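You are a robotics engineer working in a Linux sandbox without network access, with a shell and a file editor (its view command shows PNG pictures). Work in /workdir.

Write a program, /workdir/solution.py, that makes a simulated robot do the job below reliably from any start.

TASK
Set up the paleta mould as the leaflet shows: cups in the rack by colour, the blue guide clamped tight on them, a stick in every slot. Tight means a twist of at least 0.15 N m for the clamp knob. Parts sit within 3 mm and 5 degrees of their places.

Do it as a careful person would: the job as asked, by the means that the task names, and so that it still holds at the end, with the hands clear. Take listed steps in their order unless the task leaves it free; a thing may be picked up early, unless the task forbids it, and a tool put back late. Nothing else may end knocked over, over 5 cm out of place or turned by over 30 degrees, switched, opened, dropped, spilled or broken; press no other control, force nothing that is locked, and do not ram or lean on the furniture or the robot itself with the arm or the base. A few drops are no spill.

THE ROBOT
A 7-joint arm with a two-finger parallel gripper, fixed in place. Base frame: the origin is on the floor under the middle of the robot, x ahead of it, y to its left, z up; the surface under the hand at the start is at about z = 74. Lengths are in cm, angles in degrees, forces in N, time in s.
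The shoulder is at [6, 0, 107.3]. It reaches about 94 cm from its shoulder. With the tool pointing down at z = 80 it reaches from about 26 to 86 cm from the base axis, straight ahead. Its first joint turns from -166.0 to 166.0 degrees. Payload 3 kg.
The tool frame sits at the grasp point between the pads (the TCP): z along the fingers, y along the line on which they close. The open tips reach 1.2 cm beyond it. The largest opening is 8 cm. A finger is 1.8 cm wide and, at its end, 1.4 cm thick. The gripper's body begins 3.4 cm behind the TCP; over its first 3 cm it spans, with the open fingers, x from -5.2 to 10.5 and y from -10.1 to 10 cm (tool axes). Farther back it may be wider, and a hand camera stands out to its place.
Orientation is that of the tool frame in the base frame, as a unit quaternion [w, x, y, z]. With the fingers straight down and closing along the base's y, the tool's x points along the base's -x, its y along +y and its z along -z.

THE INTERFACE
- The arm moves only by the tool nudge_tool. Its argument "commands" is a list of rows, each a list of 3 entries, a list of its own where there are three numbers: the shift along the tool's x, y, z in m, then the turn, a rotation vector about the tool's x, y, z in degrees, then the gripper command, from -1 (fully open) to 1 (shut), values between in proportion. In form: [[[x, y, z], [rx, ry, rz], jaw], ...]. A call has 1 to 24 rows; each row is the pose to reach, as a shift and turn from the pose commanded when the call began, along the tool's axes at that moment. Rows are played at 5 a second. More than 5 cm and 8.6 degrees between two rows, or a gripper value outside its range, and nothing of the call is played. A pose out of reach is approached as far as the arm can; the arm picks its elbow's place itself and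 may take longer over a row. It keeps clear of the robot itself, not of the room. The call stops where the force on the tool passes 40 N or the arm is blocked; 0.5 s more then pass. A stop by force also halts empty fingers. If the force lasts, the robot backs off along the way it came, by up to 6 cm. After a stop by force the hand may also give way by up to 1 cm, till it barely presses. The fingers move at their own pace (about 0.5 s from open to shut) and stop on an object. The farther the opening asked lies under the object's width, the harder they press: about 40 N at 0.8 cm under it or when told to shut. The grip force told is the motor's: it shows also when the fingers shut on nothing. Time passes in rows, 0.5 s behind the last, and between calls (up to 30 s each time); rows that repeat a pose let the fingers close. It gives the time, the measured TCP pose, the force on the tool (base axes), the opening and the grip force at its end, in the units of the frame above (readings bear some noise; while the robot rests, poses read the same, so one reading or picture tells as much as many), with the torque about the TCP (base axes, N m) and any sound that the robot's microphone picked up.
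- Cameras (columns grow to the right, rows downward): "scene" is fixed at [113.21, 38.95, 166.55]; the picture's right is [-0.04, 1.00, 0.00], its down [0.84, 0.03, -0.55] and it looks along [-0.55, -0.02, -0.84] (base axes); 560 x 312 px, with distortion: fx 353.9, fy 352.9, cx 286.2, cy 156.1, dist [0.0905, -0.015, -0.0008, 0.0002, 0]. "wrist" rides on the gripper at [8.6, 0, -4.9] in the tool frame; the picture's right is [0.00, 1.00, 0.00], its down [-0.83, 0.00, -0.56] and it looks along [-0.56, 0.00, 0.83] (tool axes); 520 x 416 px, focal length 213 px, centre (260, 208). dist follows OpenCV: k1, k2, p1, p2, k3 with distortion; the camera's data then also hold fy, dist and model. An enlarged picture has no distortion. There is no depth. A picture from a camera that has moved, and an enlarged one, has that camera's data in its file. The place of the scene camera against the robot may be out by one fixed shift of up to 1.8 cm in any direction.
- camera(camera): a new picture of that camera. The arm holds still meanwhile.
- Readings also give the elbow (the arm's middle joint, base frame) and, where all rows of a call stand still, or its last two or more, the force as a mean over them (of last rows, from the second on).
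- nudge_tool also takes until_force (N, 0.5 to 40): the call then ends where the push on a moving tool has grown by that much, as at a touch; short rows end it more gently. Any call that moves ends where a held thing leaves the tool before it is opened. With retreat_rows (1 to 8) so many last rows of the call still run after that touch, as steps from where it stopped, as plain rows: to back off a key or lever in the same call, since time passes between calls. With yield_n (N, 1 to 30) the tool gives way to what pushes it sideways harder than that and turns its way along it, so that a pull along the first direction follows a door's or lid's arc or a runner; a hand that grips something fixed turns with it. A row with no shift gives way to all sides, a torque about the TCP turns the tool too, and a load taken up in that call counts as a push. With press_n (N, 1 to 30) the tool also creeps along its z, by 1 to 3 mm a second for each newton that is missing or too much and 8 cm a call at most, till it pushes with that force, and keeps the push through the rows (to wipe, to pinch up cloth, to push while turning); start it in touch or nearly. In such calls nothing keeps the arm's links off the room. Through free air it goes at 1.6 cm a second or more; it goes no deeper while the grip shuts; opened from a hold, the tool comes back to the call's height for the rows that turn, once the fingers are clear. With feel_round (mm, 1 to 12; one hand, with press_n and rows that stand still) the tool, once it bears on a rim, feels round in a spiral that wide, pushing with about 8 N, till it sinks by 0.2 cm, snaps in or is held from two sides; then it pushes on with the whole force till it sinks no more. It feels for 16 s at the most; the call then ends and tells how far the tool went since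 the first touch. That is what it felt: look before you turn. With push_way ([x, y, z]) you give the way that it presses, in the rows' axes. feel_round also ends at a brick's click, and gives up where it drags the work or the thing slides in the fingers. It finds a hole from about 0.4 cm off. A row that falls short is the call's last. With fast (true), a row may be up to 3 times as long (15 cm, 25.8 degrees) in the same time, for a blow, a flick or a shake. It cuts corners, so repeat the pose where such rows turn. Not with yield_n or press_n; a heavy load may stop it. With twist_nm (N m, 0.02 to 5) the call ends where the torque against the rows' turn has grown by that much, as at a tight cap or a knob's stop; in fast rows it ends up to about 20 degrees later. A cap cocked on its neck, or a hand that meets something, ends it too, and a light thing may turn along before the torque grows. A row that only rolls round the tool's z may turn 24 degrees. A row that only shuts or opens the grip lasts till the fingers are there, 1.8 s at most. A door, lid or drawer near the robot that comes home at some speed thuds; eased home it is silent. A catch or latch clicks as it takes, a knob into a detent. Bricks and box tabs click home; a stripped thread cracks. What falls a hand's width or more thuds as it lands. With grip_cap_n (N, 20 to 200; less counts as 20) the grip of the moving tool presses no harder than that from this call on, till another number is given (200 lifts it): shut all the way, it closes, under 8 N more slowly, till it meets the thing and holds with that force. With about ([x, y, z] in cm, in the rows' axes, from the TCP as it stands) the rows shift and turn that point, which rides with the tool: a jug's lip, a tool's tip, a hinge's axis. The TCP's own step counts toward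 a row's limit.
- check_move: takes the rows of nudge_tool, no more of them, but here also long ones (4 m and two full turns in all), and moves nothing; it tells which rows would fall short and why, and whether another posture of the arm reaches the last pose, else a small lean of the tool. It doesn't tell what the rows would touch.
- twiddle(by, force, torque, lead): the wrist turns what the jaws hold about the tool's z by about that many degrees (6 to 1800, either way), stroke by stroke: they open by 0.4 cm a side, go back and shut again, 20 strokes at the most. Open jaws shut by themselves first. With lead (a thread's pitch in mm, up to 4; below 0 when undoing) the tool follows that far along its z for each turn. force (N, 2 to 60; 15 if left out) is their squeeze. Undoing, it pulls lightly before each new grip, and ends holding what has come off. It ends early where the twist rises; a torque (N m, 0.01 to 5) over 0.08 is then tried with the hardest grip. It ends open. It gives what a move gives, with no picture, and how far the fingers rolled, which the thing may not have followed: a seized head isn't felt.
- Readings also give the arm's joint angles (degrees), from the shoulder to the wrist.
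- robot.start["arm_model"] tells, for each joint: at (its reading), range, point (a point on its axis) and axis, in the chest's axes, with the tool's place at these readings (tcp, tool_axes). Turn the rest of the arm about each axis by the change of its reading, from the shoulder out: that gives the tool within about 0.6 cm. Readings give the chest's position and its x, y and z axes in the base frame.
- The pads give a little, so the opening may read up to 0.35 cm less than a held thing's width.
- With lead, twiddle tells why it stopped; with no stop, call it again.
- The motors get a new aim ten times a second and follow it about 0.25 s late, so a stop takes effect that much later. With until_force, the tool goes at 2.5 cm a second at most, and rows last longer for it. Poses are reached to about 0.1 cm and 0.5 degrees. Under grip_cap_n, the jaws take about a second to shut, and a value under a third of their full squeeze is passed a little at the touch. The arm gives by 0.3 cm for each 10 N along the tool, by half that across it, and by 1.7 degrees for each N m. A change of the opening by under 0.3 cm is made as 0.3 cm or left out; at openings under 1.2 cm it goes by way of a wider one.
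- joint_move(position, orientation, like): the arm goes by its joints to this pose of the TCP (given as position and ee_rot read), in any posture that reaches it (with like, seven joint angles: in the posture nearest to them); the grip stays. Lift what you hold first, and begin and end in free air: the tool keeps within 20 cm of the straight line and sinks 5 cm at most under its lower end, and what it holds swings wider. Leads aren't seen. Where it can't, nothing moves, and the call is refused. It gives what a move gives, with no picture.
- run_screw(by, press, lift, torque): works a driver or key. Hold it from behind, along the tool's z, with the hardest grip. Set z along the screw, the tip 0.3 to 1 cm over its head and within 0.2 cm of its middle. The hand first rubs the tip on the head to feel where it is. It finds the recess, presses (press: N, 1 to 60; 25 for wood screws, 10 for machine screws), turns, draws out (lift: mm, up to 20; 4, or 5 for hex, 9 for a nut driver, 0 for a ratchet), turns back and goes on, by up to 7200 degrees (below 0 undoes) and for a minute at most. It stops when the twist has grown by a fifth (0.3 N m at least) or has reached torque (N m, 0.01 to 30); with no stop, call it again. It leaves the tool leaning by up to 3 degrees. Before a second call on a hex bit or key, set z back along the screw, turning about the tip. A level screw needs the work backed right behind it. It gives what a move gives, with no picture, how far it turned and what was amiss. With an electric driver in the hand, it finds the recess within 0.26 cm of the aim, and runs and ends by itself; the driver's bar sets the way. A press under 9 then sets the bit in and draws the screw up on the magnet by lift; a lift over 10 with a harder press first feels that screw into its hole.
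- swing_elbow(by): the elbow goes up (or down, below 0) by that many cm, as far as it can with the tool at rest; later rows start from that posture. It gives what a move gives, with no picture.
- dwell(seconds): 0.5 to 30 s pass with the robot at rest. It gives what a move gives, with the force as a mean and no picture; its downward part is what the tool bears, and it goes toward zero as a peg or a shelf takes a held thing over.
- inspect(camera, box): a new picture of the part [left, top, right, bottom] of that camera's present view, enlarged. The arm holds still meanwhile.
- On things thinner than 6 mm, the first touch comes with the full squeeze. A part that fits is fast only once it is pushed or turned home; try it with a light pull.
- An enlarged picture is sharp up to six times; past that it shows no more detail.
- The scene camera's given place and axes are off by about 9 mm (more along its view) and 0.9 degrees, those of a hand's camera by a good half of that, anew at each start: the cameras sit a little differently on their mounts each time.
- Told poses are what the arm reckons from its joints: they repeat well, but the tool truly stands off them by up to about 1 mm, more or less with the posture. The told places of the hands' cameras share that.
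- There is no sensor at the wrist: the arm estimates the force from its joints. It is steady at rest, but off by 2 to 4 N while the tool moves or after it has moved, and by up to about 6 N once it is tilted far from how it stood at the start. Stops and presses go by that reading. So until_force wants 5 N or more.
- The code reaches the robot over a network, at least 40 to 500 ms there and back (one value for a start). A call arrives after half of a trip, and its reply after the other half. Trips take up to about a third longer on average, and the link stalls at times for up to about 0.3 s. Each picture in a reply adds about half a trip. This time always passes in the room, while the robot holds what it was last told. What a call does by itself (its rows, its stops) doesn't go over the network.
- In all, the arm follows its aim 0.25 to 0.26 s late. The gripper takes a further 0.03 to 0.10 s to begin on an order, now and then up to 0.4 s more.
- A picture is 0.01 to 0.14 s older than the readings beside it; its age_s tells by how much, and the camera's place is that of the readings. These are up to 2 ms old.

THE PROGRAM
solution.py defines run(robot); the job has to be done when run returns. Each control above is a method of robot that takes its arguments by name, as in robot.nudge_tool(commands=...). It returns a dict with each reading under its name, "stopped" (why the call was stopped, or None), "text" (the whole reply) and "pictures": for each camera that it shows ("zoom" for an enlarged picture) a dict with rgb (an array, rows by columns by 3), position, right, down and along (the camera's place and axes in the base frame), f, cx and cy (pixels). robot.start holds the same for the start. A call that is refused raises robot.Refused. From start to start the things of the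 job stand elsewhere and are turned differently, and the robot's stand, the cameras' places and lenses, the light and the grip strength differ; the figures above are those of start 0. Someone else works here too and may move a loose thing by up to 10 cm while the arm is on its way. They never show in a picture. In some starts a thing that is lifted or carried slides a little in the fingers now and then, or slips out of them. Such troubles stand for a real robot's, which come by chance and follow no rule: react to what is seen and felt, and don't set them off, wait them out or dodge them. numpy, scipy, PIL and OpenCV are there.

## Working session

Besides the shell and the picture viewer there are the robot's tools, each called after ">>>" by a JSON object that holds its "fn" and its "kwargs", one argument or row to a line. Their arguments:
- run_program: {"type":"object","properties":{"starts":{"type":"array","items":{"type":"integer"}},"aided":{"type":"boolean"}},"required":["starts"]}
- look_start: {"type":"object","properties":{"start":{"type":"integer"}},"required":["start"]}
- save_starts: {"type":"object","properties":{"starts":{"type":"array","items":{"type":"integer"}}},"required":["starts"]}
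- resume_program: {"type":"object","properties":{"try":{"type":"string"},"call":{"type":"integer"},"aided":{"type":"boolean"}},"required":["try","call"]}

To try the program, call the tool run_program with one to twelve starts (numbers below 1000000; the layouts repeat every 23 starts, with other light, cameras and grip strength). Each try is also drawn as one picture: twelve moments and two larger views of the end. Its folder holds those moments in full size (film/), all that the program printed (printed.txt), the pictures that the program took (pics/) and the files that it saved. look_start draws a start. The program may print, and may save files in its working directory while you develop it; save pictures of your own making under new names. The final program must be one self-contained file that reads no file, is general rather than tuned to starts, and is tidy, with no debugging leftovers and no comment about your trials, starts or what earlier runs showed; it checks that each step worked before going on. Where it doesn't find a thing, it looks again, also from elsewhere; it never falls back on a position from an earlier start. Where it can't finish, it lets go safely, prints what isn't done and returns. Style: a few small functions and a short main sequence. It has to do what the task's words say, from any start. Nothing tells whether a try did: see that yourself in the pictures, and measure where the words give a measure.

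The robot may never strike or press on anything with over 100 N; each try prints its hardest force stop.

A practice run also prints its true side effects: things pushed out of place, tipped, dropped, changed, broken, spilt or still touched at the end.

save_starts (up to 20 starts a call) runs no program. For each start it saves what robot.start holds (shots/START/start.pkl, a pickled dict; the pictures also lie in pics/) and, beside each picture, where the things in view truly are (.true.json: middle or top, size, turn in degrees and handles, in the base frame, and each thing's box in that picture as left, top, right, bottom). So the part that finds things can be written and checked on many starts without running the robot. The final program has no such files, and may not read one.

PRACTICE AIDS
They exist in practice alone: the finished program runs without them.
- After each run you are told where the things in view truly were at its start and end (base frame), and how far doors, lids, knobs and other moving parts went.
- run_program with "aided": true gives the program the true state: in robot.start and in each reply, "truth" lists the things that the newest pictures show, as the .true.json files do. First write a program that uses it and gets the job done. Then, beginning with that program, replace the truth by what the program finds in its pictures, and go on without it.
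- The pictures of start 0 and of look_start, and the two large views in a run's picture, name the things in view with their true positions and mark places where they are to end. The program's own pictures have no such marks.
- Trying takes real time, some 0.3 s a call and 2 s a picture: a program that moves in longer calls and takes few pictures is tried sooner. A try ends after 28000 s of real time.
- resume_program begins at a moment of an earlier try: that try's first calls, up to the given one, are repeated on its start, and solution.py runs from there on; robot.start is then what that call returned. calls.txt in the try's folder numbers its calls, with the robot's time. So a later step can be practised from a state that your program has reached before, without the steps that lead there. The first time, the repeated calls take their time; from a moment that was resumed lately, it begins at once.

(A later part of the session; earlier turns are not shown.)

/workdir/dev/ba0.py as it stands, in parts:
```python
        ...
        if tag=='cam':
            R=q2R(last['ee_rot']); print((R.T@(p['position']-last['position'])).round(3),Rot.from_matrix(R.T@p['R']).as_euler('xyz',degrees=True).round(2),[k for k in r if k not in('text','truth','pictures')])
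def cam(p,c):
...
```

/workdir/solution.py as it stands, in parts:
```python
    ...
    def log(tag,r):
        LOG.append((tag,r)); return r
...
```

View /workdir/v/a.png

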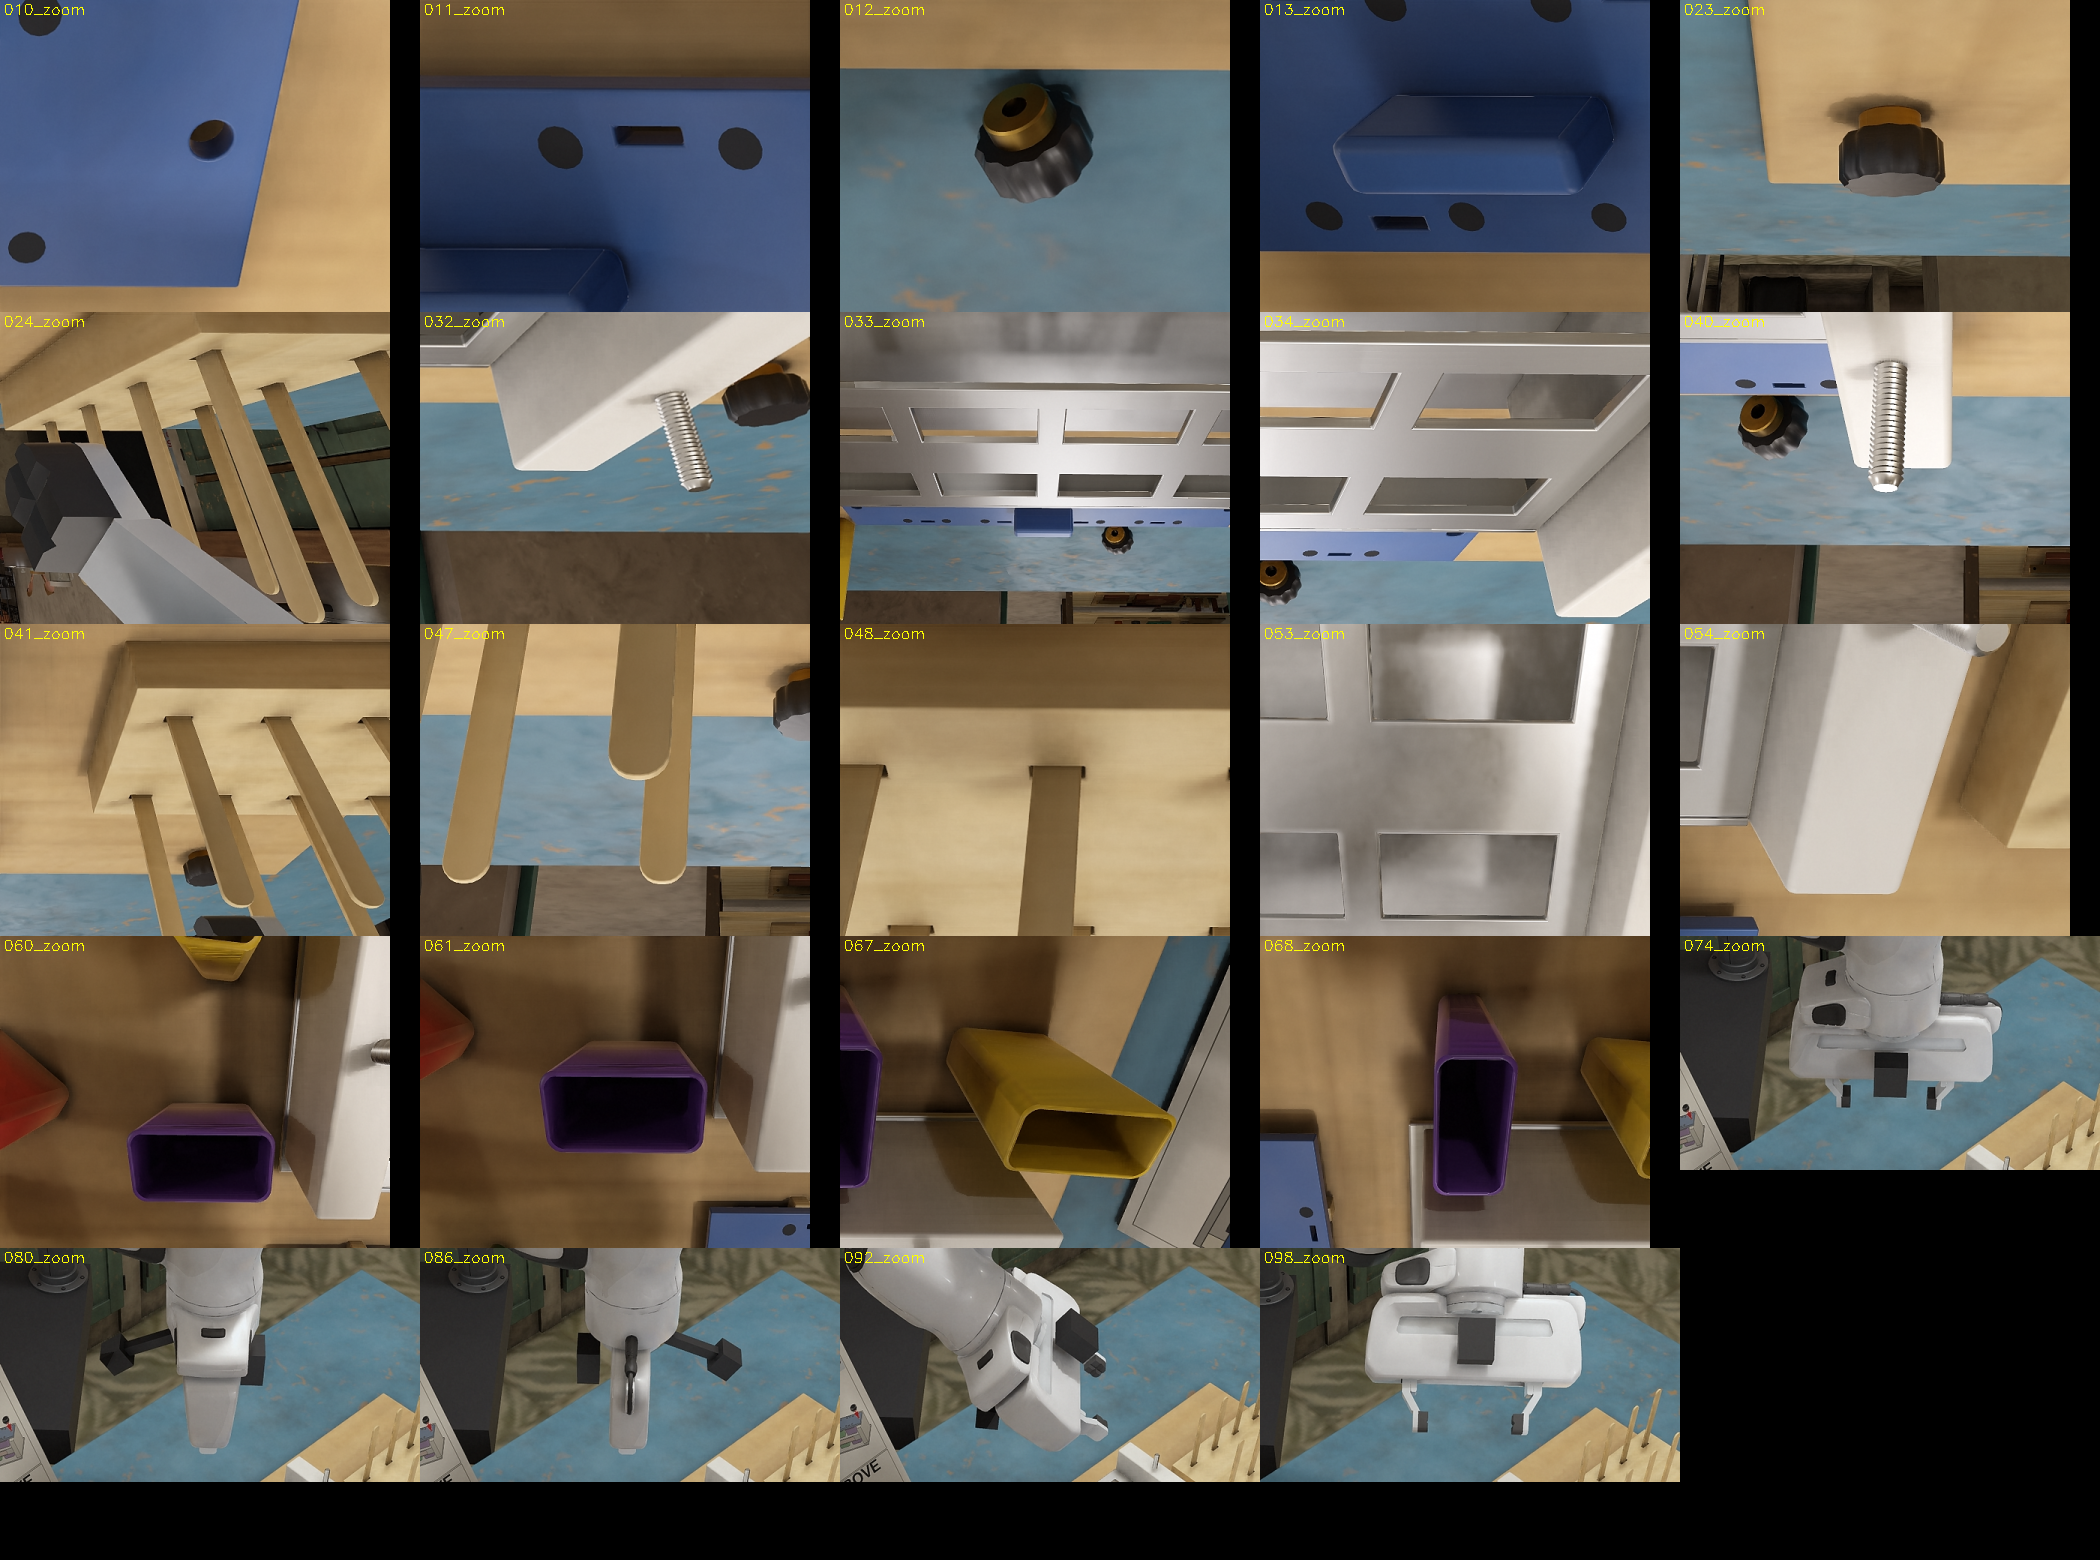

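```bash
cd /workdir; cat > dev/geo.py <<'E'
import json, numpy as np, cv2
from scipy.spatial.transform import Rotation as Rot
np.set_printoptions(suppress=True,linewidth=160,precision=3)
C=np.load('/workdir/dev/c0.npy')[:6]
U=np.array([-1,1,0])/2**.5; V=np.array([1,1,0])/2**.5; Z=np.array([0,0,1.]); S=np.array([25.15,65.85,0]); BR=np.array([U,V,Z])
S=S-29.758*U
def load(n,run='006_start0'):
    import glob
    f=glob.glob(f'/workdir/runs/{run}/pics/{n:03d}_*.png')[0]
    p=json.load(open(f[:-4]+'.json')); p['rgb']=cv2.imread(f)[...,::-1].copy()
    R=np.array([p['right'],p['down'],p['along']]).T; t=np.array(p['position'])
    if t[2]<140: t=t+R@C[:3]; R=R@Rot.from_rotvec(np.radians(C[3:])).as_matrix()
    p['R']=BR@R; p['t']=BR@(t-S); return p
def proj(p,X):
    Y=(np.asarray(X,float)-p['t'])@p['R']
    return np.stack([p['f']*Y[...,0]/Y[...,2]+p['cx']-.5,p['f']*Y[...,1]/Y[...,2]+p['cy']-.5],-1)
def ray(p,uv):
    uv=np.asarray(uv,float)+.5
    d=np.stack([(uv[...,0]-p['cx'])/p['f'],(uv[...,1]-p['cy'])/p['f'],np.ones(uv.shape[:-1])],-1)@p['R'].T
    return d/np.linalg.norm(d,axis=-1,keepdims=True)
def back(p,uv,z,ax=2):
    d=ray(p,uv); return p['t']+d*((z-p['t'][ax])/d[...,ax])[...,None]
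def tri(*obs):
    A=np.zeros((3,3)); b=np.zeros(3)
    for p,uv in obs:
        d=ray(p,uv); M=np.eye(3)-np.outer(d,d); A+=M; b+=M@p['t']
    X=np.linalg.solve(A,b); return X,[round(float(np.linalg.norm(proj(p,X)-uv)),1) for p,uv in obs]
def rect(p,o,a,b,ra,rb,s):
    A,B=np.meshgrid(np.arange(ra[0],ra[1],1/s),np.arange(rb[1],rb[0],-1/s))
    X=np.array(o)+A[...,None]*np.array(a)+B[...,None]*np.array(b)
    uv=proj(p,X).astype(np.float32); im=cv2.remap(p['rgb'],uv[...,0],uv[...,1],cv2.INTER_CUBIC)
    for x in range(int(np.ceil(ra[0])),int(ra[1])+1):
        c=int(round((x-ra[0])*s)); cv2.line(im,(c,0),(c,6),(255,0,0)); cv2.putText(im,str(x),(c-6,17),0,.33,(255,0,0))
        for y in range(int(np.ceil(rb[0])),int(rb[1])+1): cv2.circle(im,(c,int(round((rb[1]-y)*s))),1,(255,0,0),-1)
    for y in range(int(np.ceil(rb[0])),int(rb[1])+1): cv2.putText(im,str(y),(1,int(round((rb[1]-y)*s))+4),0,.33,(255,0,0))
    return im
def save(ims,cols,name='a'):
    h=max(i.shape[0] for i in ims); w=max(i.shape[1] for i in ims)
    ims=[np.pad(i,((0,h-i.shape[0]),(0,w-i.shape[1]),(0,0))) for i in ims]
    while len(ims)%cols: ims.append(np.zeros_like(ims[0]))
    cv2.imwrite(f'/workdir/v/{name}.png',np.vstack([np.hstack(ims[i:i+cols]) for i in range(0,len(ims),cols)])[...,::-1])
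E
cat > dev/g1.py <<'E'
from geo import *
P=load
print('stud base',tri((P(32),(336,113)),(P(40),(280,72))))
print('stud tip',tri((P(32),(371,233)),(P(40),(273,233)),(P(54),(417,17))))
print('win corner',tri((P(34),(247,82)),(P(53),(150,-5+0*0))) )
print('win corner far-left',tri((P(34),(140,269)),(P(53),(160,393))) )
print('win corner far-right',tri((P(34),(330,270)),(P(53),(385,393))) )
print('win near row, far-left',tri((P(34),(203,157)),(P(53),(148,128))) )
print('block corner',tri((P(32),(125,210)),(P(54),(145,358)),(P(40),(235,207))) )
print('block corner',tri((P(32),(228,211)),(P(54),(290,358)),(P(40),(361,207))) )
print('stick tip',tri((P(47),(293,205)),(P(41),(318,377))))
print('guide',back(P(10),[(318,382),(395,0),(253,190),(312,183),(282,160),(282,213)],77.2))
print('slot',back(P(11),[(259,167),(348,169),(262,193),(352,195),(0,118),(0,100)],77.2))
print('handle',tri((P(13),(180,128)),(P(13),(180,129)))[0]*0, back(P(13),[(180,128),(452,128)],77.2))
ims=[rect(P(40),(0,0,0),(1,0,0),(0,0,1),(11,17),(82.5,88),70),rect(P(23),(0,0,0),(1,0,0),(0,0,1),(11,17),(82.5,88),70)]
for n in (23,47): print(n,P(n)['t'])
E
cd dev; python3 g1.py
```

```text
stud base (array([14.23 , -2.379, 84.546]), [0.2, 0.4])
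stud tip (array([14.238, -2.31 , 86.69 ]), [2.6, 2.6, 2.3])
win corner (array([ 6.936, -5.735, 81.016]), [4.2, 4.2])
win corner far-left (array([ 6.764,  1.484, 81.347]), [1.4, 1.3])
win corner far-right (array([11.804,  1.561, 81.253]), [6.6, 6.9])
win near row, far-left (array([ 6.755, -3.707, 81.369]), [0.0, 0.1])
block corner (array([13.185,  2.822, 84.459]), [1.5, 1.5, 2.0])
block corner (array([15.297,  2.81 , 84.458]), [0.8, 1.9, 2.2])
stick tip (array([27.038,  3.357, 84.098]), [1.4, 0.7])
guide [[15.279 14.986 77.2  ]
 [15.224  8.967 77.2  ]
 [13.796 11.686 77.2  ]
 [14.604 11.572 77.2  ]
 [14.13  11.223 77.2  ]
 [14.259 12.046 77.2  ]]
slot [[ 2.578  8.855 77.2  ]
 [ 3.708  8.874 77.2  ]
 [ 2.538  9.195 77.2  ]
 [ 3.695  9.214 77.2  ]
 [-0.511  8.255 77.2  ]
 [-0.435  8.034 77.2  ]]
handle [0. 0. 0.] [[-2.046 11.181 77.2  ]
 [ 2.028 11.156 77.2  ]]
23 [ 5.68  18.447 84.25 ]
47 [ 29.35  -17.83   92.189]
```

```bash
cd /workdir/dev; sed -i 's/^S=S-29.758\*U/S=S-29.758*U-2.353*V/' geo.py; cat > g2.py <<'E'
from geo import *
P=load
def tp(n,sc=1): return P(n)
ims=[]
# hand: rectify side views on the tool's xz plane
B=lambda u,v,z: np.array([u+29.758,v+2.353,z])
for n,yaw,tilt in ((80,90,0),(86,-90,0),(92,90,-50)):
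    p=P(n); R=BR@Rot.from_euler('z',yaw,degrees=True).as_matrix()@np.diag([-1.,1,-1])@Rot.from_euler('y',tilt,degrees=True).as_matrix()
    o=B(-25,-12,95) if tilt==0 else B(-25,-5,100)
    ims.append(rect(p,o,R[:,0],-R[:,2],(-8,13),(-3,16),26))
p=P(98); R=BR@np.diag([-1.,1,-1])@Rot.from_euler('y',-50,degrees=True).as_matrix()
ims.append(rect(p,B(-25,-5,100),R[:,1],-R[:,2],(-10.5,10.5),(-3,16),26))
p=P(23); d=np.array([30.9,18.6,76])-p['t']
ims.append(rect(P(23),(31.6,0,0),(0,-1,0),(0,0,1),(-21.5,-15.5),(74,79),90))
ims.append(rect(P(61),(0,0,84),(1,0,0),(0,1,0),(-22.5,-16),(1,6.4),84))
save(ims,3)
print(back(P(23),[(282,162)],75.2))
E
python3 g2.py
```

```text
[[32.432 18.102 75.2  ]]
```

View /workdir/v/a.png

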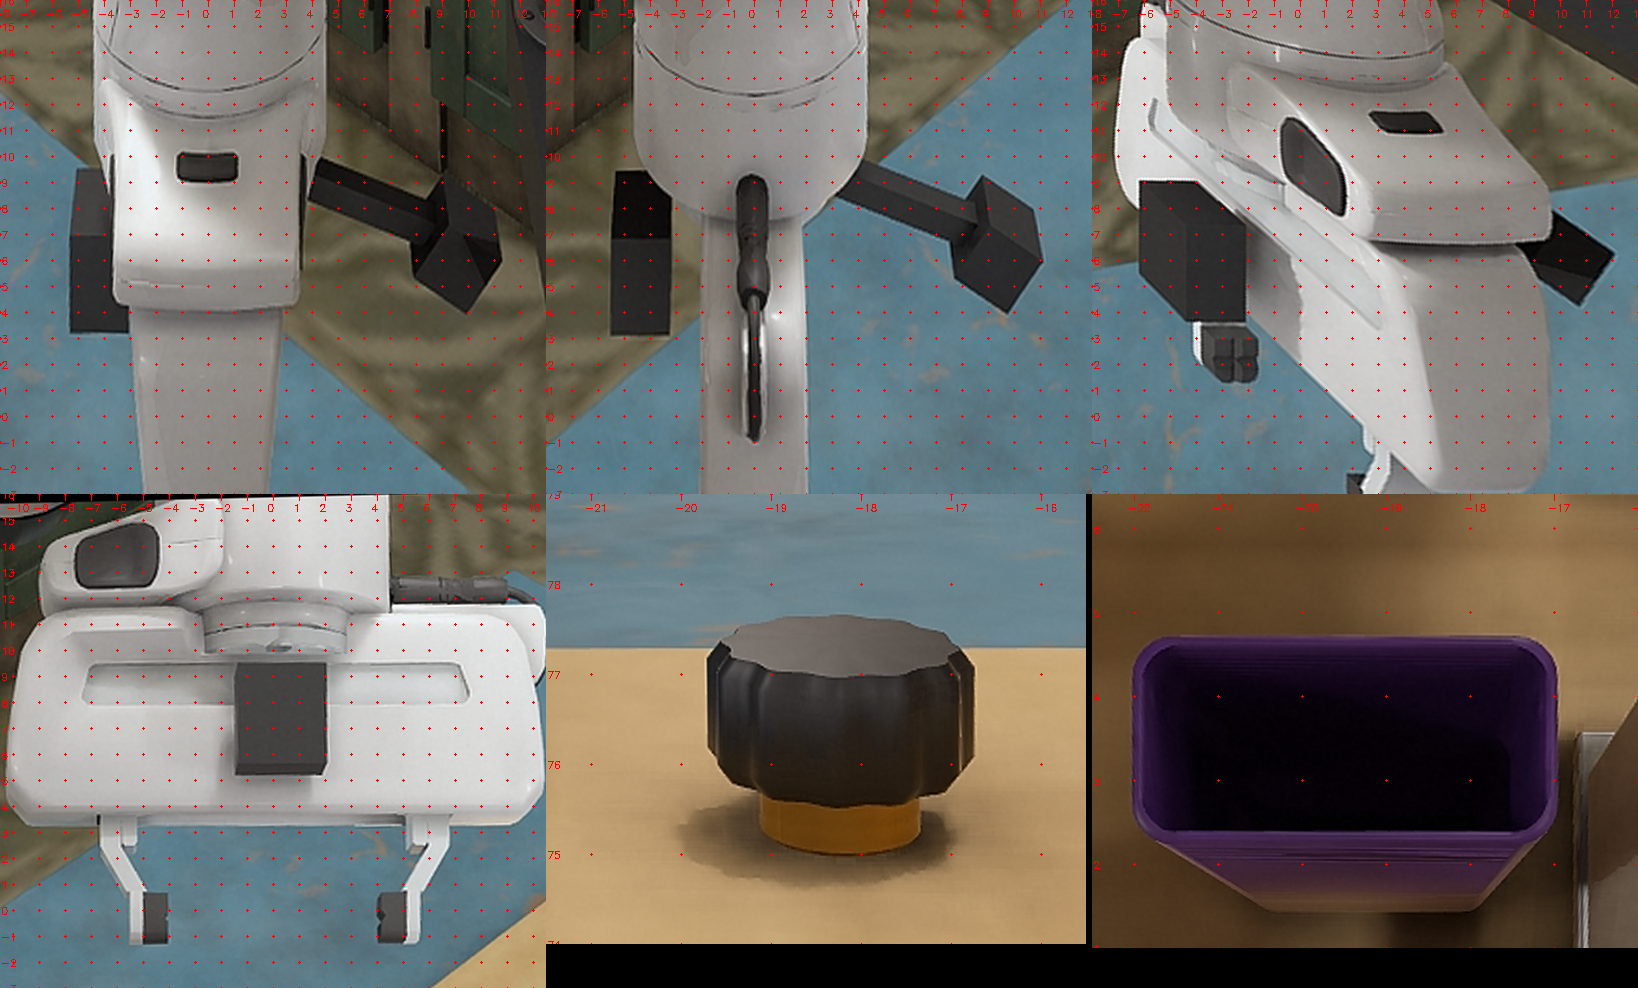

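```bash
cd /workdir/dev; cat > shots.py <<'E'
import pickle, json, numpy as np, cv2
def truth(s):
    T={}
    for c in ('scene','wrist'):
        for t in json.load(open(f'/workdir/shots/{s}/pics/000_{c}.true.json'))['things']: T[(t['name'],tuple(t['centre']))]=t
    return list(T.values())
def board(s):
    st=[t for t in truth(s%23) if 'stick' in t['name'] and t['tilt']==2]
    c=np.mean([t['centre'] for t in st],0); yaw=st[0]['yaw']
    if s%23==14: c=np.array([-18.8,59.3,0])
    a=np.radians(yaw); U=np.array([np.cos(a),np.sin(a),0]); V=np.array([np.sin(a),-np.cos(a),0])
    return c*[1,1,0]-29.758*U-2.353*V,U,V
def start(s): return pickle.load(open(f'/workdir/shots/{s}/start.pkl','rb'))
def proj(p,X):
    R=np.array([p['right'],p['down'],p['along']]).T; Y=(X-p['position'])@R
    x,y=Y[...,0]/Y[...,2],Y[...,1]/Y[...,2]
    k1,k2,p1,p2,k3=p.get('dist',np.zeros(5)); r=x*x+y*y; k=1+k1*r+k2*r*r+k3*r**3
    x,y=x*k+2*p1*x*y+p2*(r+2*x*x),y*k+p1*(r+2*y*y)+2*p2*x*y
    return np.stack([p['f']*x+p['cx']-.5,p.get('fy',p['f'])*y+p['cy']-.5],-1)
if __name__=='__main__':
    ims=[]
    for s in range(23):
        o,U,V=board(s); p=start(s)['pictures']['scene']; sc=3.6
        A,B=np.meshgrid(np.arange(-70,65,1/sc),np.arange(-30,45,1/sc))
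        X=o+A[...,None]*U+B[...,None]*V+[0,0,75]
        uv=proj(p,X).astype(np.float32); im=cv2.remap(p['rgb'],uv[...,0],uv[...,1],cv2.INTER_CUBIC)
        r=np.hypot(X[...,0]-6,X[...,1])
        for rr,c in ((79,(255,255,0)),(88,(255,0,0))): im[abs(r-rr)<.15]=c
        for u in range(-70,65,10):
            for v in range(-30,45,10): cv2.circle(im,(int((u+70)*sc),int((v+30)*sc)),1,(255,0,255),-1)
        sh=np.array([6,0,0])-o
        cv2.putText(im,'%d sh %.1f %.1f'%(s,sh@U,sh@V),(250,15),0,.5,(255,255,255)); ims.append(im)
    ims.append(ims[0]*0)
    cv2.imwrite('/workdir/v/a.png',np.vstack([np.hstack(ims[i:i+4]) for i in range(0,24,4)])[...,::-1])
E
python3 shots.py
```

```text
(no output)
```

View /workdir/v/a.png

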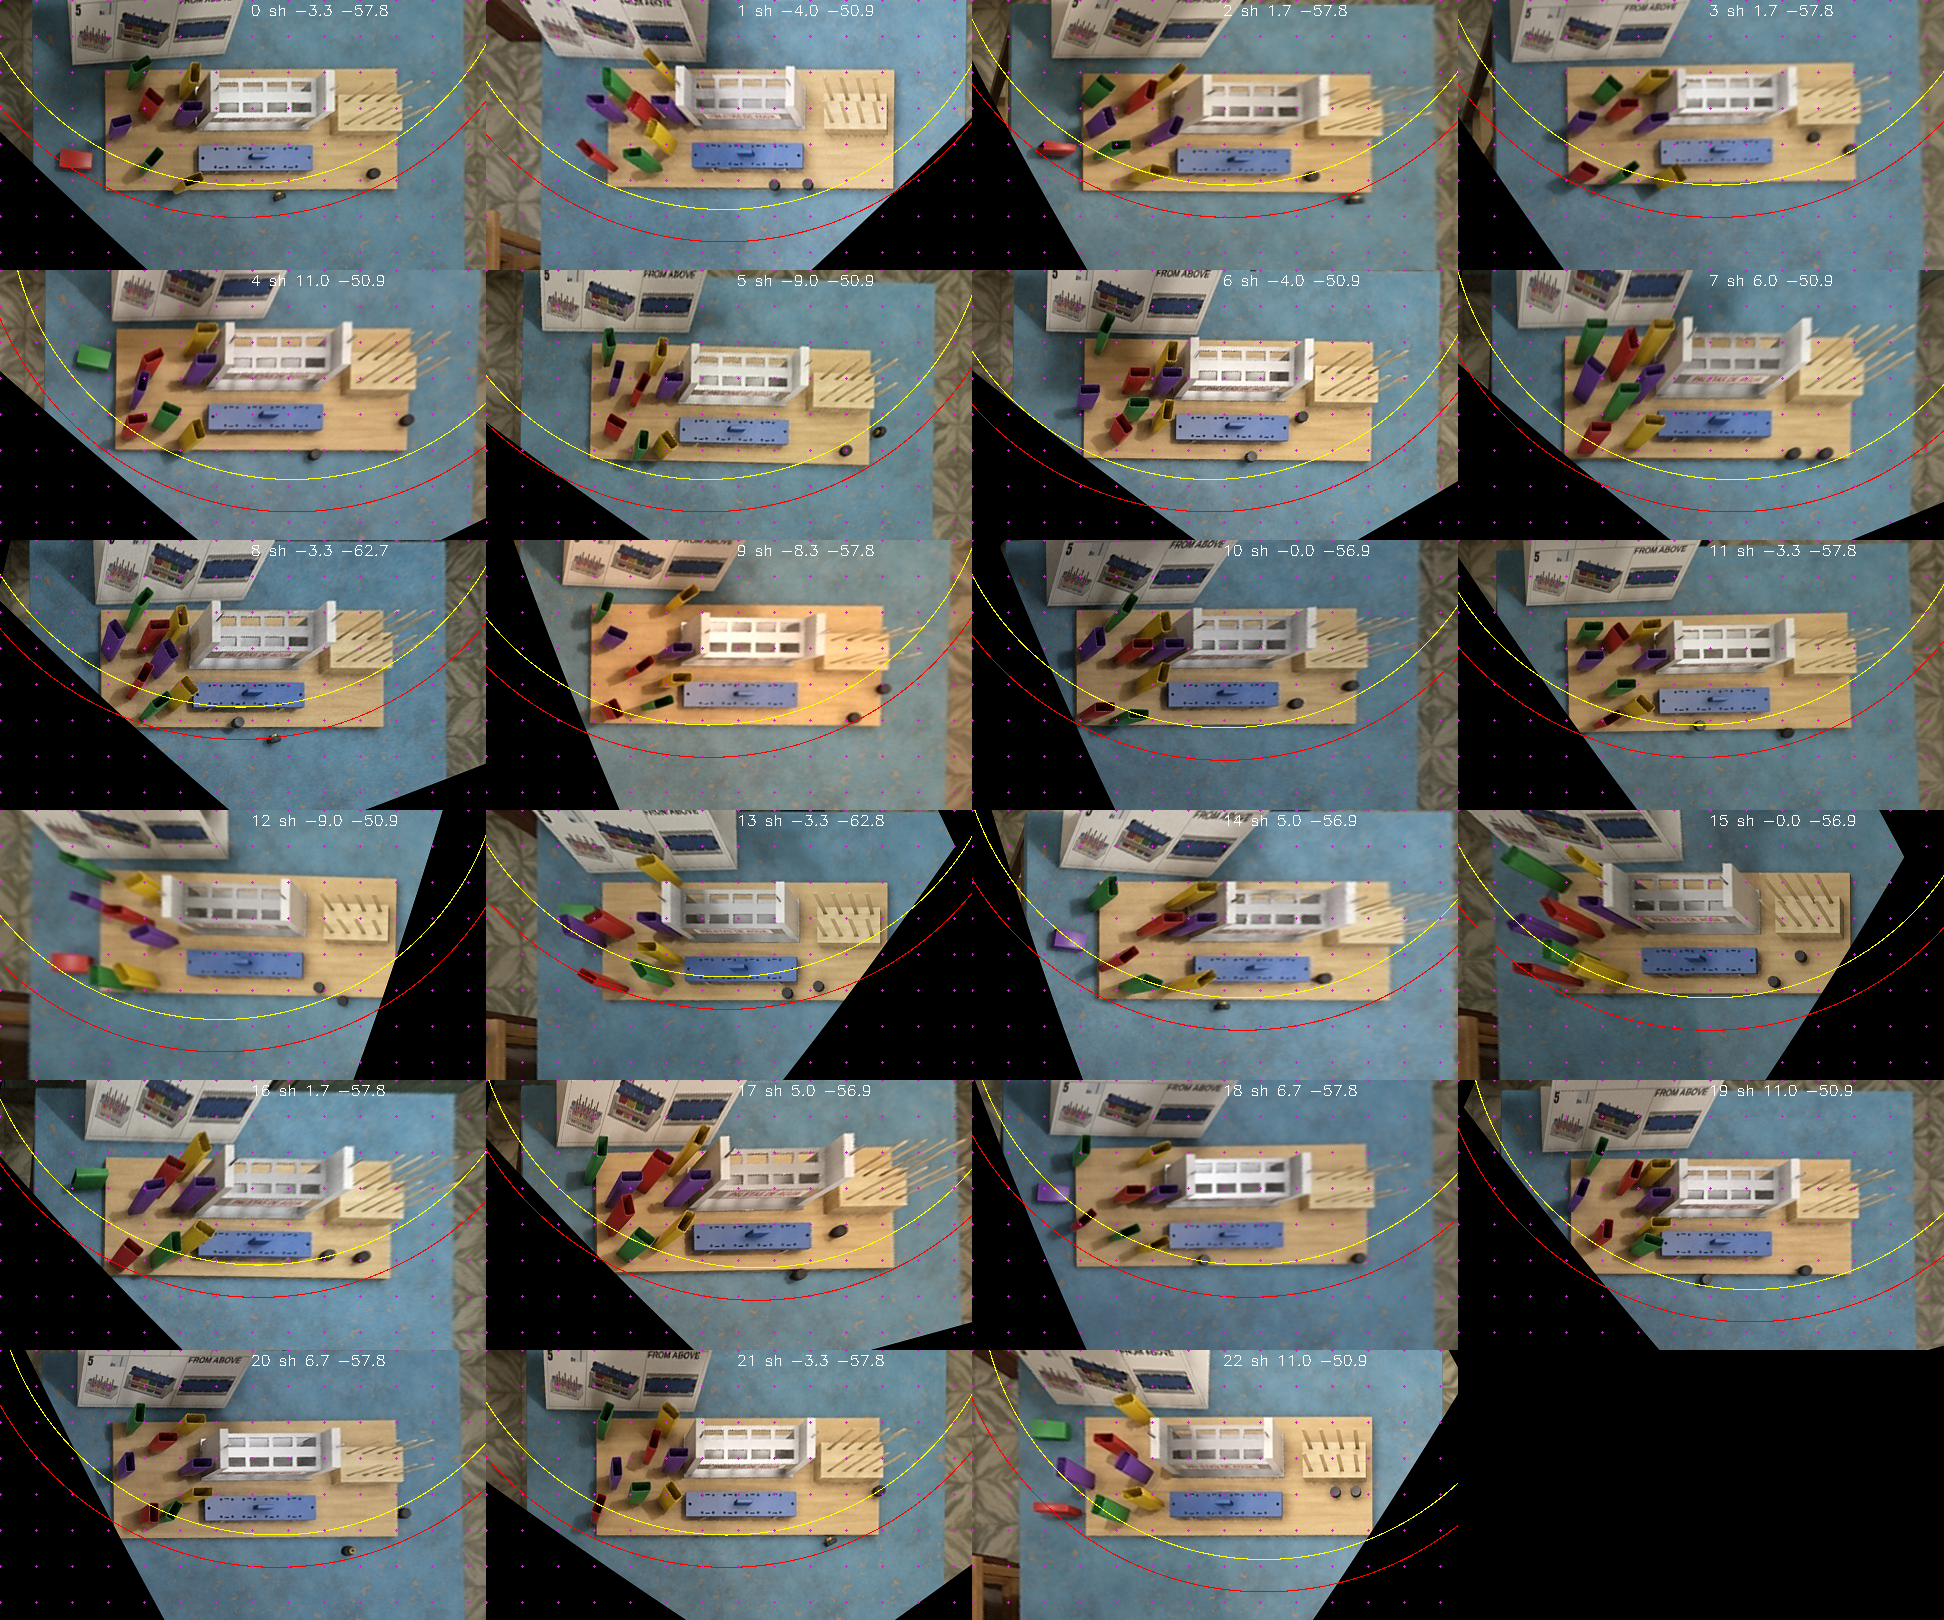

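```bash
cd /workdir; df -h . | tail -1; mkdir -p src; cat > src/a_geom.py <<'E'
"""Sets up the paleta mould: cups by colour, guide, two clamp knobs, eight sticks.

Lengths are in cm and angles in degrees; poses are 4x4 matrices in the base frame.
"""
import itertools

import cv2
import numpy as np
from scipy.optimize import least_squares
from scipy.spatial.transform import Rotation

X, Y, Z = np.eye(3)


class Trouble(Exception):
    """A step could not be done."""


# ---------------------------------------------------------------- poses

def shift(x=0.0, y=0.0, z=0.0):
    pose = np.eye(4)
    pose[:3, 3] = x, y, z
    return pose


def turn(x=0.0, y=0.0, z=0.0):
    """The pose that turns by a rotation vector."""
    pose = np.eye(4)
    pose[:3, :3] = cv2.Rodrigues(np.radians([x, y, z]).astype(float))[0]
    return pose


def inv(pose):
    return np.linalg.inv(pose)


def carry(pose, points):
    return np.asarray(points, float) @ pose[:3, :3].T + pose[:3, 3]


def rotvec(pose):
    return Rotation.from_matrix(pose[:3, :3]).as_rotvec(degrees=True)


def unit(v):
    return v / np.maximum(np.linalg.norm(v, axis=-1, keepdims=True), 1e-9)


def angle(a, b):
    return np.degrees(np.arccos(np.clip(unit(a) @ unit(b), -1, 1)))


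def heading(v):
    return np.degrees(np.arctan2(v[1], v[0]))


def apart(a, b):
    return np.linalg.norm(a[:3, 3] - b[:3, 3])


def level(point, yaw):
    return shift(*point) @ turn(z=yaw)


def downward(point, yaw, lean=0.0):
    """A tool pose whose camera looks toward yaw; with lean > 0 the fingers point that way too."""
    return level(point, yaw) @ turn(y=180 - lean)


def between(a, b, step=4.0, turn_step=7.0):
    """Poses on the straight way from a to b, without a."""
    spin = rotvec(inv(a) @ b)
    count = int(max(apart(a, b) / step, np.linalg.norm(spin) / turn_step)) + 1
    return [shift(*(b[:3, 3] - a[:3, 3]) * k) @ a @ turn(*spin * k)
            for k in np.arange(1, count + 1) / count]


def grid(*axes):
    return np.stack(np.meshgrid(*axes, indexing="ij"), -1)
E
cat > dev/t1.py <<'E'
import pickle
def pose_of(r):
    w,x,y,z=r['ee_rot']; P=shift(*r['position']); P[:3,:3]=Rotation.from_quat([x,y,z,w]).as_matrix(); return P
def run(robot):
    LOG=[]; st={'r':robot.start}
    def go(T):
        P=pose_of(st['r']); ps=between(P,T)
        for i in range(0,len(ps),6):
            P=pose_of(st['r'])
            rows=[[((inv(P)@p)[:3,3]/100).tolist(),rotvec(inv(P)@p).tolist(),-1] for p in ps[i:i+6]]
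            r=robot.nudge_tool(commands=rows); st['r']=r; LOG.append((ps[i:i+6],{k:v for k,v in r.items() if k!='truth'}))
            if r['stopped']: print(r['text']); break
    for p,yaw,lean in [((50,8,120),0,0),((60,30,100),0,0),((60,30,100),90,0),((60,30,100),0,0),((60,30,100),-90,0),((60,30,100),-90,40),((60,30,100),-90,-40),((60,30,100),0,0),((60,30,100),0,45),((60,30,100),0,-30),((60,30,110),0,0),((70,-10,110),0,0),((70,-10,110),90,0),((70,-10,110),170,0),((70,-10,110),90,0),((70,10,100),0,0),((90,10,85),5,30),((93,10,82),5,40),((96,10,82),5,40),((70,10,100),0,0),((40,30,100),30,0)]:
        go(downward(p,yaw,lean))
    print(st['r']['joint angles'])
    T=downward((60,30,105),0); q=Rotation.from_matrix(T[:3,:3]).as_quat()
    for like in ([30,15,0,100,0,65,30],[0,20,35,100,-15,65,5],[55,20,-30,100,15,65,40]):
        r=robot.joint_move(position=[60,30,105],orientation=[q[3],*q[:3]],like=like); print(r['joint angles'],r['t']); st['r']=r
        go(downward((62,30,95),0)); print('   ',st['r']['joint angles']); go(T); print('   ',st['r']['joint angles'])
    pickle.dump((robot.start['arm_model'],LOG),open('log.pkl','wb'))
E
cat src/a_geom.py dev/t1.py > solution.py
```

```text
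/dev/vda        252G  1.5G   80G   2% /
```

>>> {"fn": "run_program", "kwargs": {
  "starts": [1]
}}

```text
start 1: the program ran to its end; ended at 80 s after 52 calls; force stops 0; side effects: none; picture: runs/007_start1/film.png
truly, at the start (base frame, cm): red paleta cup middle [60.7, -22.5, 79.6], turned -31.0 degrees; paleta stick middle [62.3, 27.5, 80.9], turned 90.0 degrees; red paleta cup middle [73.0, -34.9, 79.6], turned -136.0 degrees; paleta stick middle [56.3, 27.5, 80.9], turned 90.0 degrees; yellow paleta cup middle [49.6, -17.8, 79.6], turned -135.0 degrees; paleta stick middle [62.3, 31.7, 80.9], turned 90.0 degrees; yellow paleta cup middle [67.9, -17.8, 79.6], turned 161.0 degrees; paleta stick middle [56.3, 31.7, 80.9], turned 90.0 degrees; green paleta cup middle [74.1, -22.7, 79.6], turned 99.0 degrees; paleta stick middle [62.3, 35.9, 80.9], turned 90.0 degrees; green paleta cup middle [54.6, -29.5, 79.6], turned -178.0 degrees; paleta stick middle [56.3, 35.9, 80.9], turned 90.0 degrees; purple paleta cup middle [60.5, -15.5, 79.6], turned 90.0 degrees; paleta stick middle [62.3, 40.1, 80.9], turned 90.0 degrees; purple paleta cup middle [60.4, -32.4, 79.6], turned 90.0 degrees; paleta stick middle [56.3, 40.1, 80.9], turned 90.0 degrees
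truly, at the end (base frame, cm): red paleta cup middle [60.7, -22.5, 79.6], turned -31.0 degrees; paleta stick middle [62.3, 27.5, 80.9], turned 90.0 degrees; red paleta cup middle [73.0, -34.9, 79.6], turned -136.0 degrees; paleta stick middle [56.3, 27.5, 80.9], turned 90.0 degrees; yellow paleta cup middle [49.6, -17.8, 79.6], turned -135.0 degrees; paleta stick middle [62.3, 31.7, 80.9], turned 90.0 degrees; yellow paleta cup middle [67.9, -17.8, 79.6], turned 161.0 degrees; paleta stick middle [56.3, 31.7, 80.9], turned 90.0 degrees; green paleta cup middle [74.1, -22.7, 79.6], turned 99.0 degrees; paleta stick middle [62.3, 35.9, 80.9], turned 90.0 degrees; green paleta cup middle [54.6, -29.5, 79.6], turned -178.0 degrees; paleta stick middle [56.3, 35.9, 80.9], turned 90.0 degrees; purple paleta cup middle [60.5, -15.5, 79.6], turned 90.0 degrees; paleta stick middle [62.3, 40.1, 80.9], turned 90.0 degrees; purple paleta cup middle [60.4, -32.4, 79.6], turned 90.0 degrees; paleta stick middle [56.3, 40.1, 80.9], turned 90.0 degrees
[44.5, -10.6, -3.0, 141.9, -1.2, 48.9, 12.2]
[31.2, 13.0, -2.4, 104.8, 0.7, 62.2, 28.3] 70.1
    [30.2, 22.4, -2.2, 106.5, 1.2, 51.1, 27.7]
    [30.7, 13.0, -1.8, 104.7, 0.3, 62.4, 29.1]
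[20.3, 13.2, 9.5, 104.6, -2.5, 62.5, 30.9] 73.8
    [17.2, 22.9, 12.0, 106.5, -5.9, 51.1, 31.7]
    [17.0, 13.1, 13.0, 104.9, -3.5, 62.4, 31.5]
[50.8, 14.2, -23.6, 104.6, 6.4, 62.5, 25.0] 78.0
    [47.4, 23.9, -21.2, 106.1, 10.7, 52.1, 20.9]
    [49.4, 13.6, -21.9, 105.2, 5.3, 62.0, 25.8]
```

>>> {"fn": "save_starts", "kwargs": {
  "starts": [23,24,25,26,27,28,29,30,31,32,33,34,35,36,37,38,39,40,41,42]
}}

```text
shots/23: start.pkl, pics/000_scene.true.json, pics/000_wrist.true.json
shots/24: start.pkl, pics/000_scene.true.json, pics/000_wrist.true.json
shots/25: start.pkl, pics/000_scene.true.json, pics/000_wrist.true.json
shots/26: start.pkl, pics/000_scene.true.json, pics/000_wrist.true.json
shots/27: start.pkl, pics/000_scene.true.json, pics/000_wrist.true.json
shots/28: start.pkl, pics/000_scene.true.json, pics/000_wrist.true.json
shots/29: start.pkl, pics/000_scene.true.json, pics/000_wrist.true.json
shots/30: start.pkl, pics/000_scene.true.json, pics/000_wrist.true.json
shots/31: start.pkl, pics/000_scene.true.json, pics/000_wrist.true.json
shots/32: start.pkl, pics/000_scene.true.json, pics/000_wrist.true.json
shots/33: start.pkl, pics/000_scene.true.json, pics/000_wrist.true.json
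shots/34: start.pkl, pics/000_scene.true.json, pics/000_wrist.true.json
shots/35: start.pkl, pics/000_scene.true.json, pics/000_wrist.true.json
shots/36: start.pkl, pics/000_scene.true.json, pics/000_wrist.true.json
shots/37: start.pkl, pics/000_scene.true.json, pics/000_wrist.true.json
shots/38: start.pkl, pics/000_scene.true.json, pics/000_wrist.true.json
shots/39: start.pkl, pics/000_scene.true.json, pics/000_wrist.true.json
shots/40: start.pkl, pics/000_scene.true.json, pics/000_wrist.true.json
shots/41: start.pkl, pics/000_scene.true.json, pics/000_wrist.true.json
shots/42: start.pkl, pics/000_scene.true.json, pics/000_wrist.true.json
```

```bash
cd /workdir; d=$(ls -d runs/* | tail -1); python3 - <<E
import pickle, numpy as np
m,L=pickle.load(open('$d/log.pkl','rb'))
for ps,r in L[::2]: print(ps[-1][:3,3].round(0),np.round(np.array(r['position'])-ps[-1][:3,3],2),r['joint angles'],r['force'],r['t'])
E
```

```text
[ 50.   8. 120.] [-0.03 -0.07  0.03] [10.6, -20.5, -0.3, 121.3, -0.1, 79.4, 10.3] [-1.5, 0.0, -0.8] 1.4
[ 60.  30. 100.] [-0.04  0.01  0.05] [19.5, 16.0, 10.4, 108.3, -3.5, 55.9, 31.4] [-1.6, -0.6, -1.0] 4.3
[ 60.  30. 100.] [-0.02  0.08  0.08] [10.8, 16.6, 19.8, 108.4, -6.8, 55.8, -49.8] [-2.4, 1.6, 0.2] 7.9
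[ 60.  30. 100.] [-0.04  0.06 -0.04] [14.5, 16.4, 15.7, 108.4, -5.3, 55.9, -15.8] [0.7, -0.6, 1.3] 10.5
[ 60.  30. 100.] [-0.06  0.03  0.09] [19.6, 15.9, 10.2, 108.4, -3.4, 55.8, 31.3] [-1.0, -0.6, 0.7] 13.1
[ 60.  30. 100.] [0.02 0.02 0.01] [27.9, 15.7, 1.2, 108.6, -0.3, 55.4, 112.4] [-1.6, -1.7, -0.4] 16.7
[ 60.  30. 100.] [-0.08  0.01  0.13] [77.3, 42.4, -51.8, 87.4, -2.5, 84.3, 118.9] [-0.6, 0.1, 0.8] 19.4
[ 60.  30. 100.] [-0.03 -0.06  0.05] [60.5, 16.1, -41.3, 117.8, 64.6, 54.1, 69.4] [0.1, 1.1, 0.9] 23.0
[ 60.  30. 100.] [ 0.01 -0.09  0.  ] [65.5, 22.0, -42.4, 105.9, 23.8, 61.8, 25.3] [-0.7, 1.8, -0.4] 26.6
[ 60.  30. 100.] [-0.04 -0.07  0.04] [97.2, 21.2, -68.8, 132.8, -14.6, 6.4, 50.1] [-1.8, -1.1, -0.1] 29.4
[ 60.  30. 100.] [ 0.04  0.01 -0.06] [67.7, 18.6, -41.0, 111.3, 13.3, 51.6, 20.5] [-1.5, 0.0, -1.2] 32.2
[ 60.  30. 110.] [ 0.14  0.01 -0.16] [66.0, 14.7, -41.1, 99.5, 10.6, 69.8, 22.3] [-1.4, -0.2, -0.4] 35.4
[ 70. -10. 110.] [0.03 0.01 0.08] [33.4, 24.4, -51.3, 91.1, 19.7, 74.1, -21.0] [-0.2, -0.2, 1.2] 38.8
[ 70. -10. 110.] [-0.02 -0.05  0.1 ] [24.3, 20.4, -39.2, 91.9, 13.2, 72.2, -99.9] [0.1, -1.5, -0.2] 42.4
[ 70. -10. 110.] [ 0.02 -0.02  0.07] [17.9, 19.0, -31.2, 91.8, 10.1, 72.1, -145.2] [0.0, -0.9, 0.7] 45.0
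[ 70. -10. 110.] [ 0.04 -0.04  0.01] [17.9, 19.3, -31.5, 91.6, 10.6, 72.3, -145.2] [-0.8, 0.4, 0.8] 48.7
[ 70.  -1. 105.] [-0.06 -0.11 -0.01] [33.8, 20.8, -39.4, 98.6, 13.9, 65.7, -57.8] [0.1, -1.1, 1.2] 52.3
[ 70.  10. 100.] [ 0.03  0.02 -0.03] [46.1, 27.3, -43.0, 100.1, 21.1, 60.9, -4.2] [-1.8, -0.5, 1.8] 54.9
[90. 10. 85.] [ 0.01  0.01 -0.03] [24.8, 64.1, -26.1, 66.4, 39.1, 26.5, -17.5] [-0.2, -1.4, 0.8] 58.4
[96. 10. 82.] [-0.21  0.07  0.  ] [11.6, 88.4, -17.4, 26.2, 21.5, 26.7, -3.8] [-2.4, -0.7, 1.4] 61.1
[ 70.  10. 100.] [ 0.13 -0.12  0.08] [27.0, 22.4, -20.5, 100.2, 8.7, 59.1, 3.7] [0.1, -0.8, 0.3] 65.1
[ 40.  30. 100.] [-0.06 -0.06  0.  ] [44.5, -10.6, -3.0, 141.9, -1.2, 48.9, 12.2] [0.3, -2.3, 1.0] 68.3
[ 60.  30. 105.] [-0.02  0.02 -0.06] [30.7, 13.0, -1.8, 104.7, 0.3, 62.4, 29.1] [-0.5, -1.0, 0.0] 72.5
[ 60.  30. 105.] [-0.06 -0.07  0.05] [17.0, 13.1, 13.0, 104.9, -3.5, 62.4, 31.5] [-1.7, -0.5, -1.9] 76.2
[ 60.  30. 105.] [-0.16  0.04 -0.05] [49.4, 13.6, -21.9, 105.2, 5.3, 62.0, 25.8] [-0.5, -1.3, 1.0] 80.4
```

```bash
cd /workdir; ls runs/007_start1/film; cd dev; cat > g3.py <<'E'
from geo import *
P=lambda n: load(n,'004_start0')
k=1/1.15
def px(x,y,col,row): return ((x-644*col)*k,(y-359*row)*k)
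print('BL',back(P(4),[px(283,717,0,1)],74.0),'BR',back(P(5),[px(1157,478,1,1)],74.0),back(P(3),[px(1781,275,2,0)],74.0))
print('back foot',back(P(4),[px(146,567,0,1)],74.0))
print('table corner',back(P(4),[px(35,641,0,1)],74.0))
print('board corner',back(P(4),[px(399,657,0,1)],75.2), back(P(8),[px(1213,998,1,2),px(874,777,1,2)],75.2))
BL=back(P(4),px(283,717,0,1),74.0); BR_=back(P(5),px(1157,478,1,1),74.0); e=(BR_-BL)/np.linalg.norm(BR_-BL)
for p,uv,b in ((P(1),px(153,303,0,0),BL),(P(4),px(12,380,0,1),BL)):
    d=ray(p,uv); t=((b-p['t'])@e)/(d@e); print('TL',p['t']+d*t)
print('holder',back(P(8),[px(808,920,1,2),px(904,990,1,2),px(1050,873,1,2)],77.7),back(P(8),[px(903,1015,1,2)],75.2))
print('holder slot',tri((load(48),(290,196)),(load(41),(370,126))), tri((load(41),(183,85)),(load(37,'005_start0'),(180,112))))
for z in (77.6,78,78.2):
    print(z,back(load(37,'005_start0'),[(180,112),(355,112),(189,198),(334,198)],z).round(2).tolist())
    print(z,back(load(40,'005_start0'),[(205,63),(321,63),(222,223),(297,223)],z).round(2).tolist())
print('rack base',back(load(34,'005_start0'),[(261,49)],75.4), back(load(30,'005_start0'),[(205,64)],75.4))
print('board',back(load(4,'005_start0'),[(477,213),(100,213)],75.2),back(load(40,'005_start0'),[(125,219),(355,219)],75.2))
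print('table',back(load(4,'005_start0'),[(260,295)],74),back(load(40,'005_start0'),[(260,294),(450,294)],74))
E
python3 g3.py
```

```text
00_0s.png
01_6s.png
02_18s.png
03_23s.png
04_29s.png
05_35s.png
06_47s.png
07_52s.png
08_57s.png
09_63s.png
10_76s.png
11_80s.png
BL [[-50.114 -12.77   74.   ]] BR [[ -7.432 -15.777  74.   ]] [[ -7.335 -16.054  74.   ]]
back foot [[-51.289 -31.997  74.   ]]
table corner [[-60.981 -31.66   74.   ]]
board corner [[-40.933 -10.404  75.2  ]] [[ 40.044  22.276  75.2  ]
 [ 39.819 -10.827  75.2  ]]
TL [-50.976 -25.003 103.369]
TL [-50.907 -24.013 104.366]
holder [[21.567 -2.339 77.7  ]
 [21.521  7.11  77.7  ]
 [39.057  7.046 77.7  ]] [[21.625  7.567 75.2  ]]
holder slot (array([27.716, -0.653, 78.252]), [0.4, 0.2]) (array([21.664, -1.985, 77.622]), [6.6, 2.0])
77.6 [[21.81, -2.12, 77.6], [38.37, -2.22, 77.6], [20.91, 7.48, 77.6], [38.34, 7.36, 77.6]]
77.6 [[21.42, 7.36, 77.6], [21.36, -2.44, 77.6], [38.66, 7.52, 77.6], [38.63, -2.25, 77.6]]
78 [[21.95, -2.2, 78.0], [38.21, -2.29, 78.0], [21.06, 7.23, 78.0], [38.18, 7.11, 78.0]]
78 [[21.42, 7.28, 78.0], [21.36, -2.35, 78.0], [38.34, 7.44, 78.0], [38.31, -2.16, 78.0]]
78.2 [[22.01, -2.23, 78.2], [38.13, -2.33, 78.2], [21.14, 7.1, 78.2], [38.09, 6.99, 78.2]]
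78.2 [[21.42, 7.23, 78.2], [21.36, -2.3, 78.2], [38.18, 7.4, 78.2], [38.15, -2.11, 78.2]]
rack base [[15.445 -5.968 75.4  ]] [[-15.344  -5.931  75.4  ]]
board [[ 39.762  21.69   75.2  ]
 [-26.449  21.872  75.2  ]] [[ 39.9    21.764  75.2  ]
 [ 39.791 -11.054  75.2  ]]
table [[ 1.71  47.952 74.   ]] [[ 59.668   2.381  74.   ]
 [ 59.67  -35.92   74.   ]]
```

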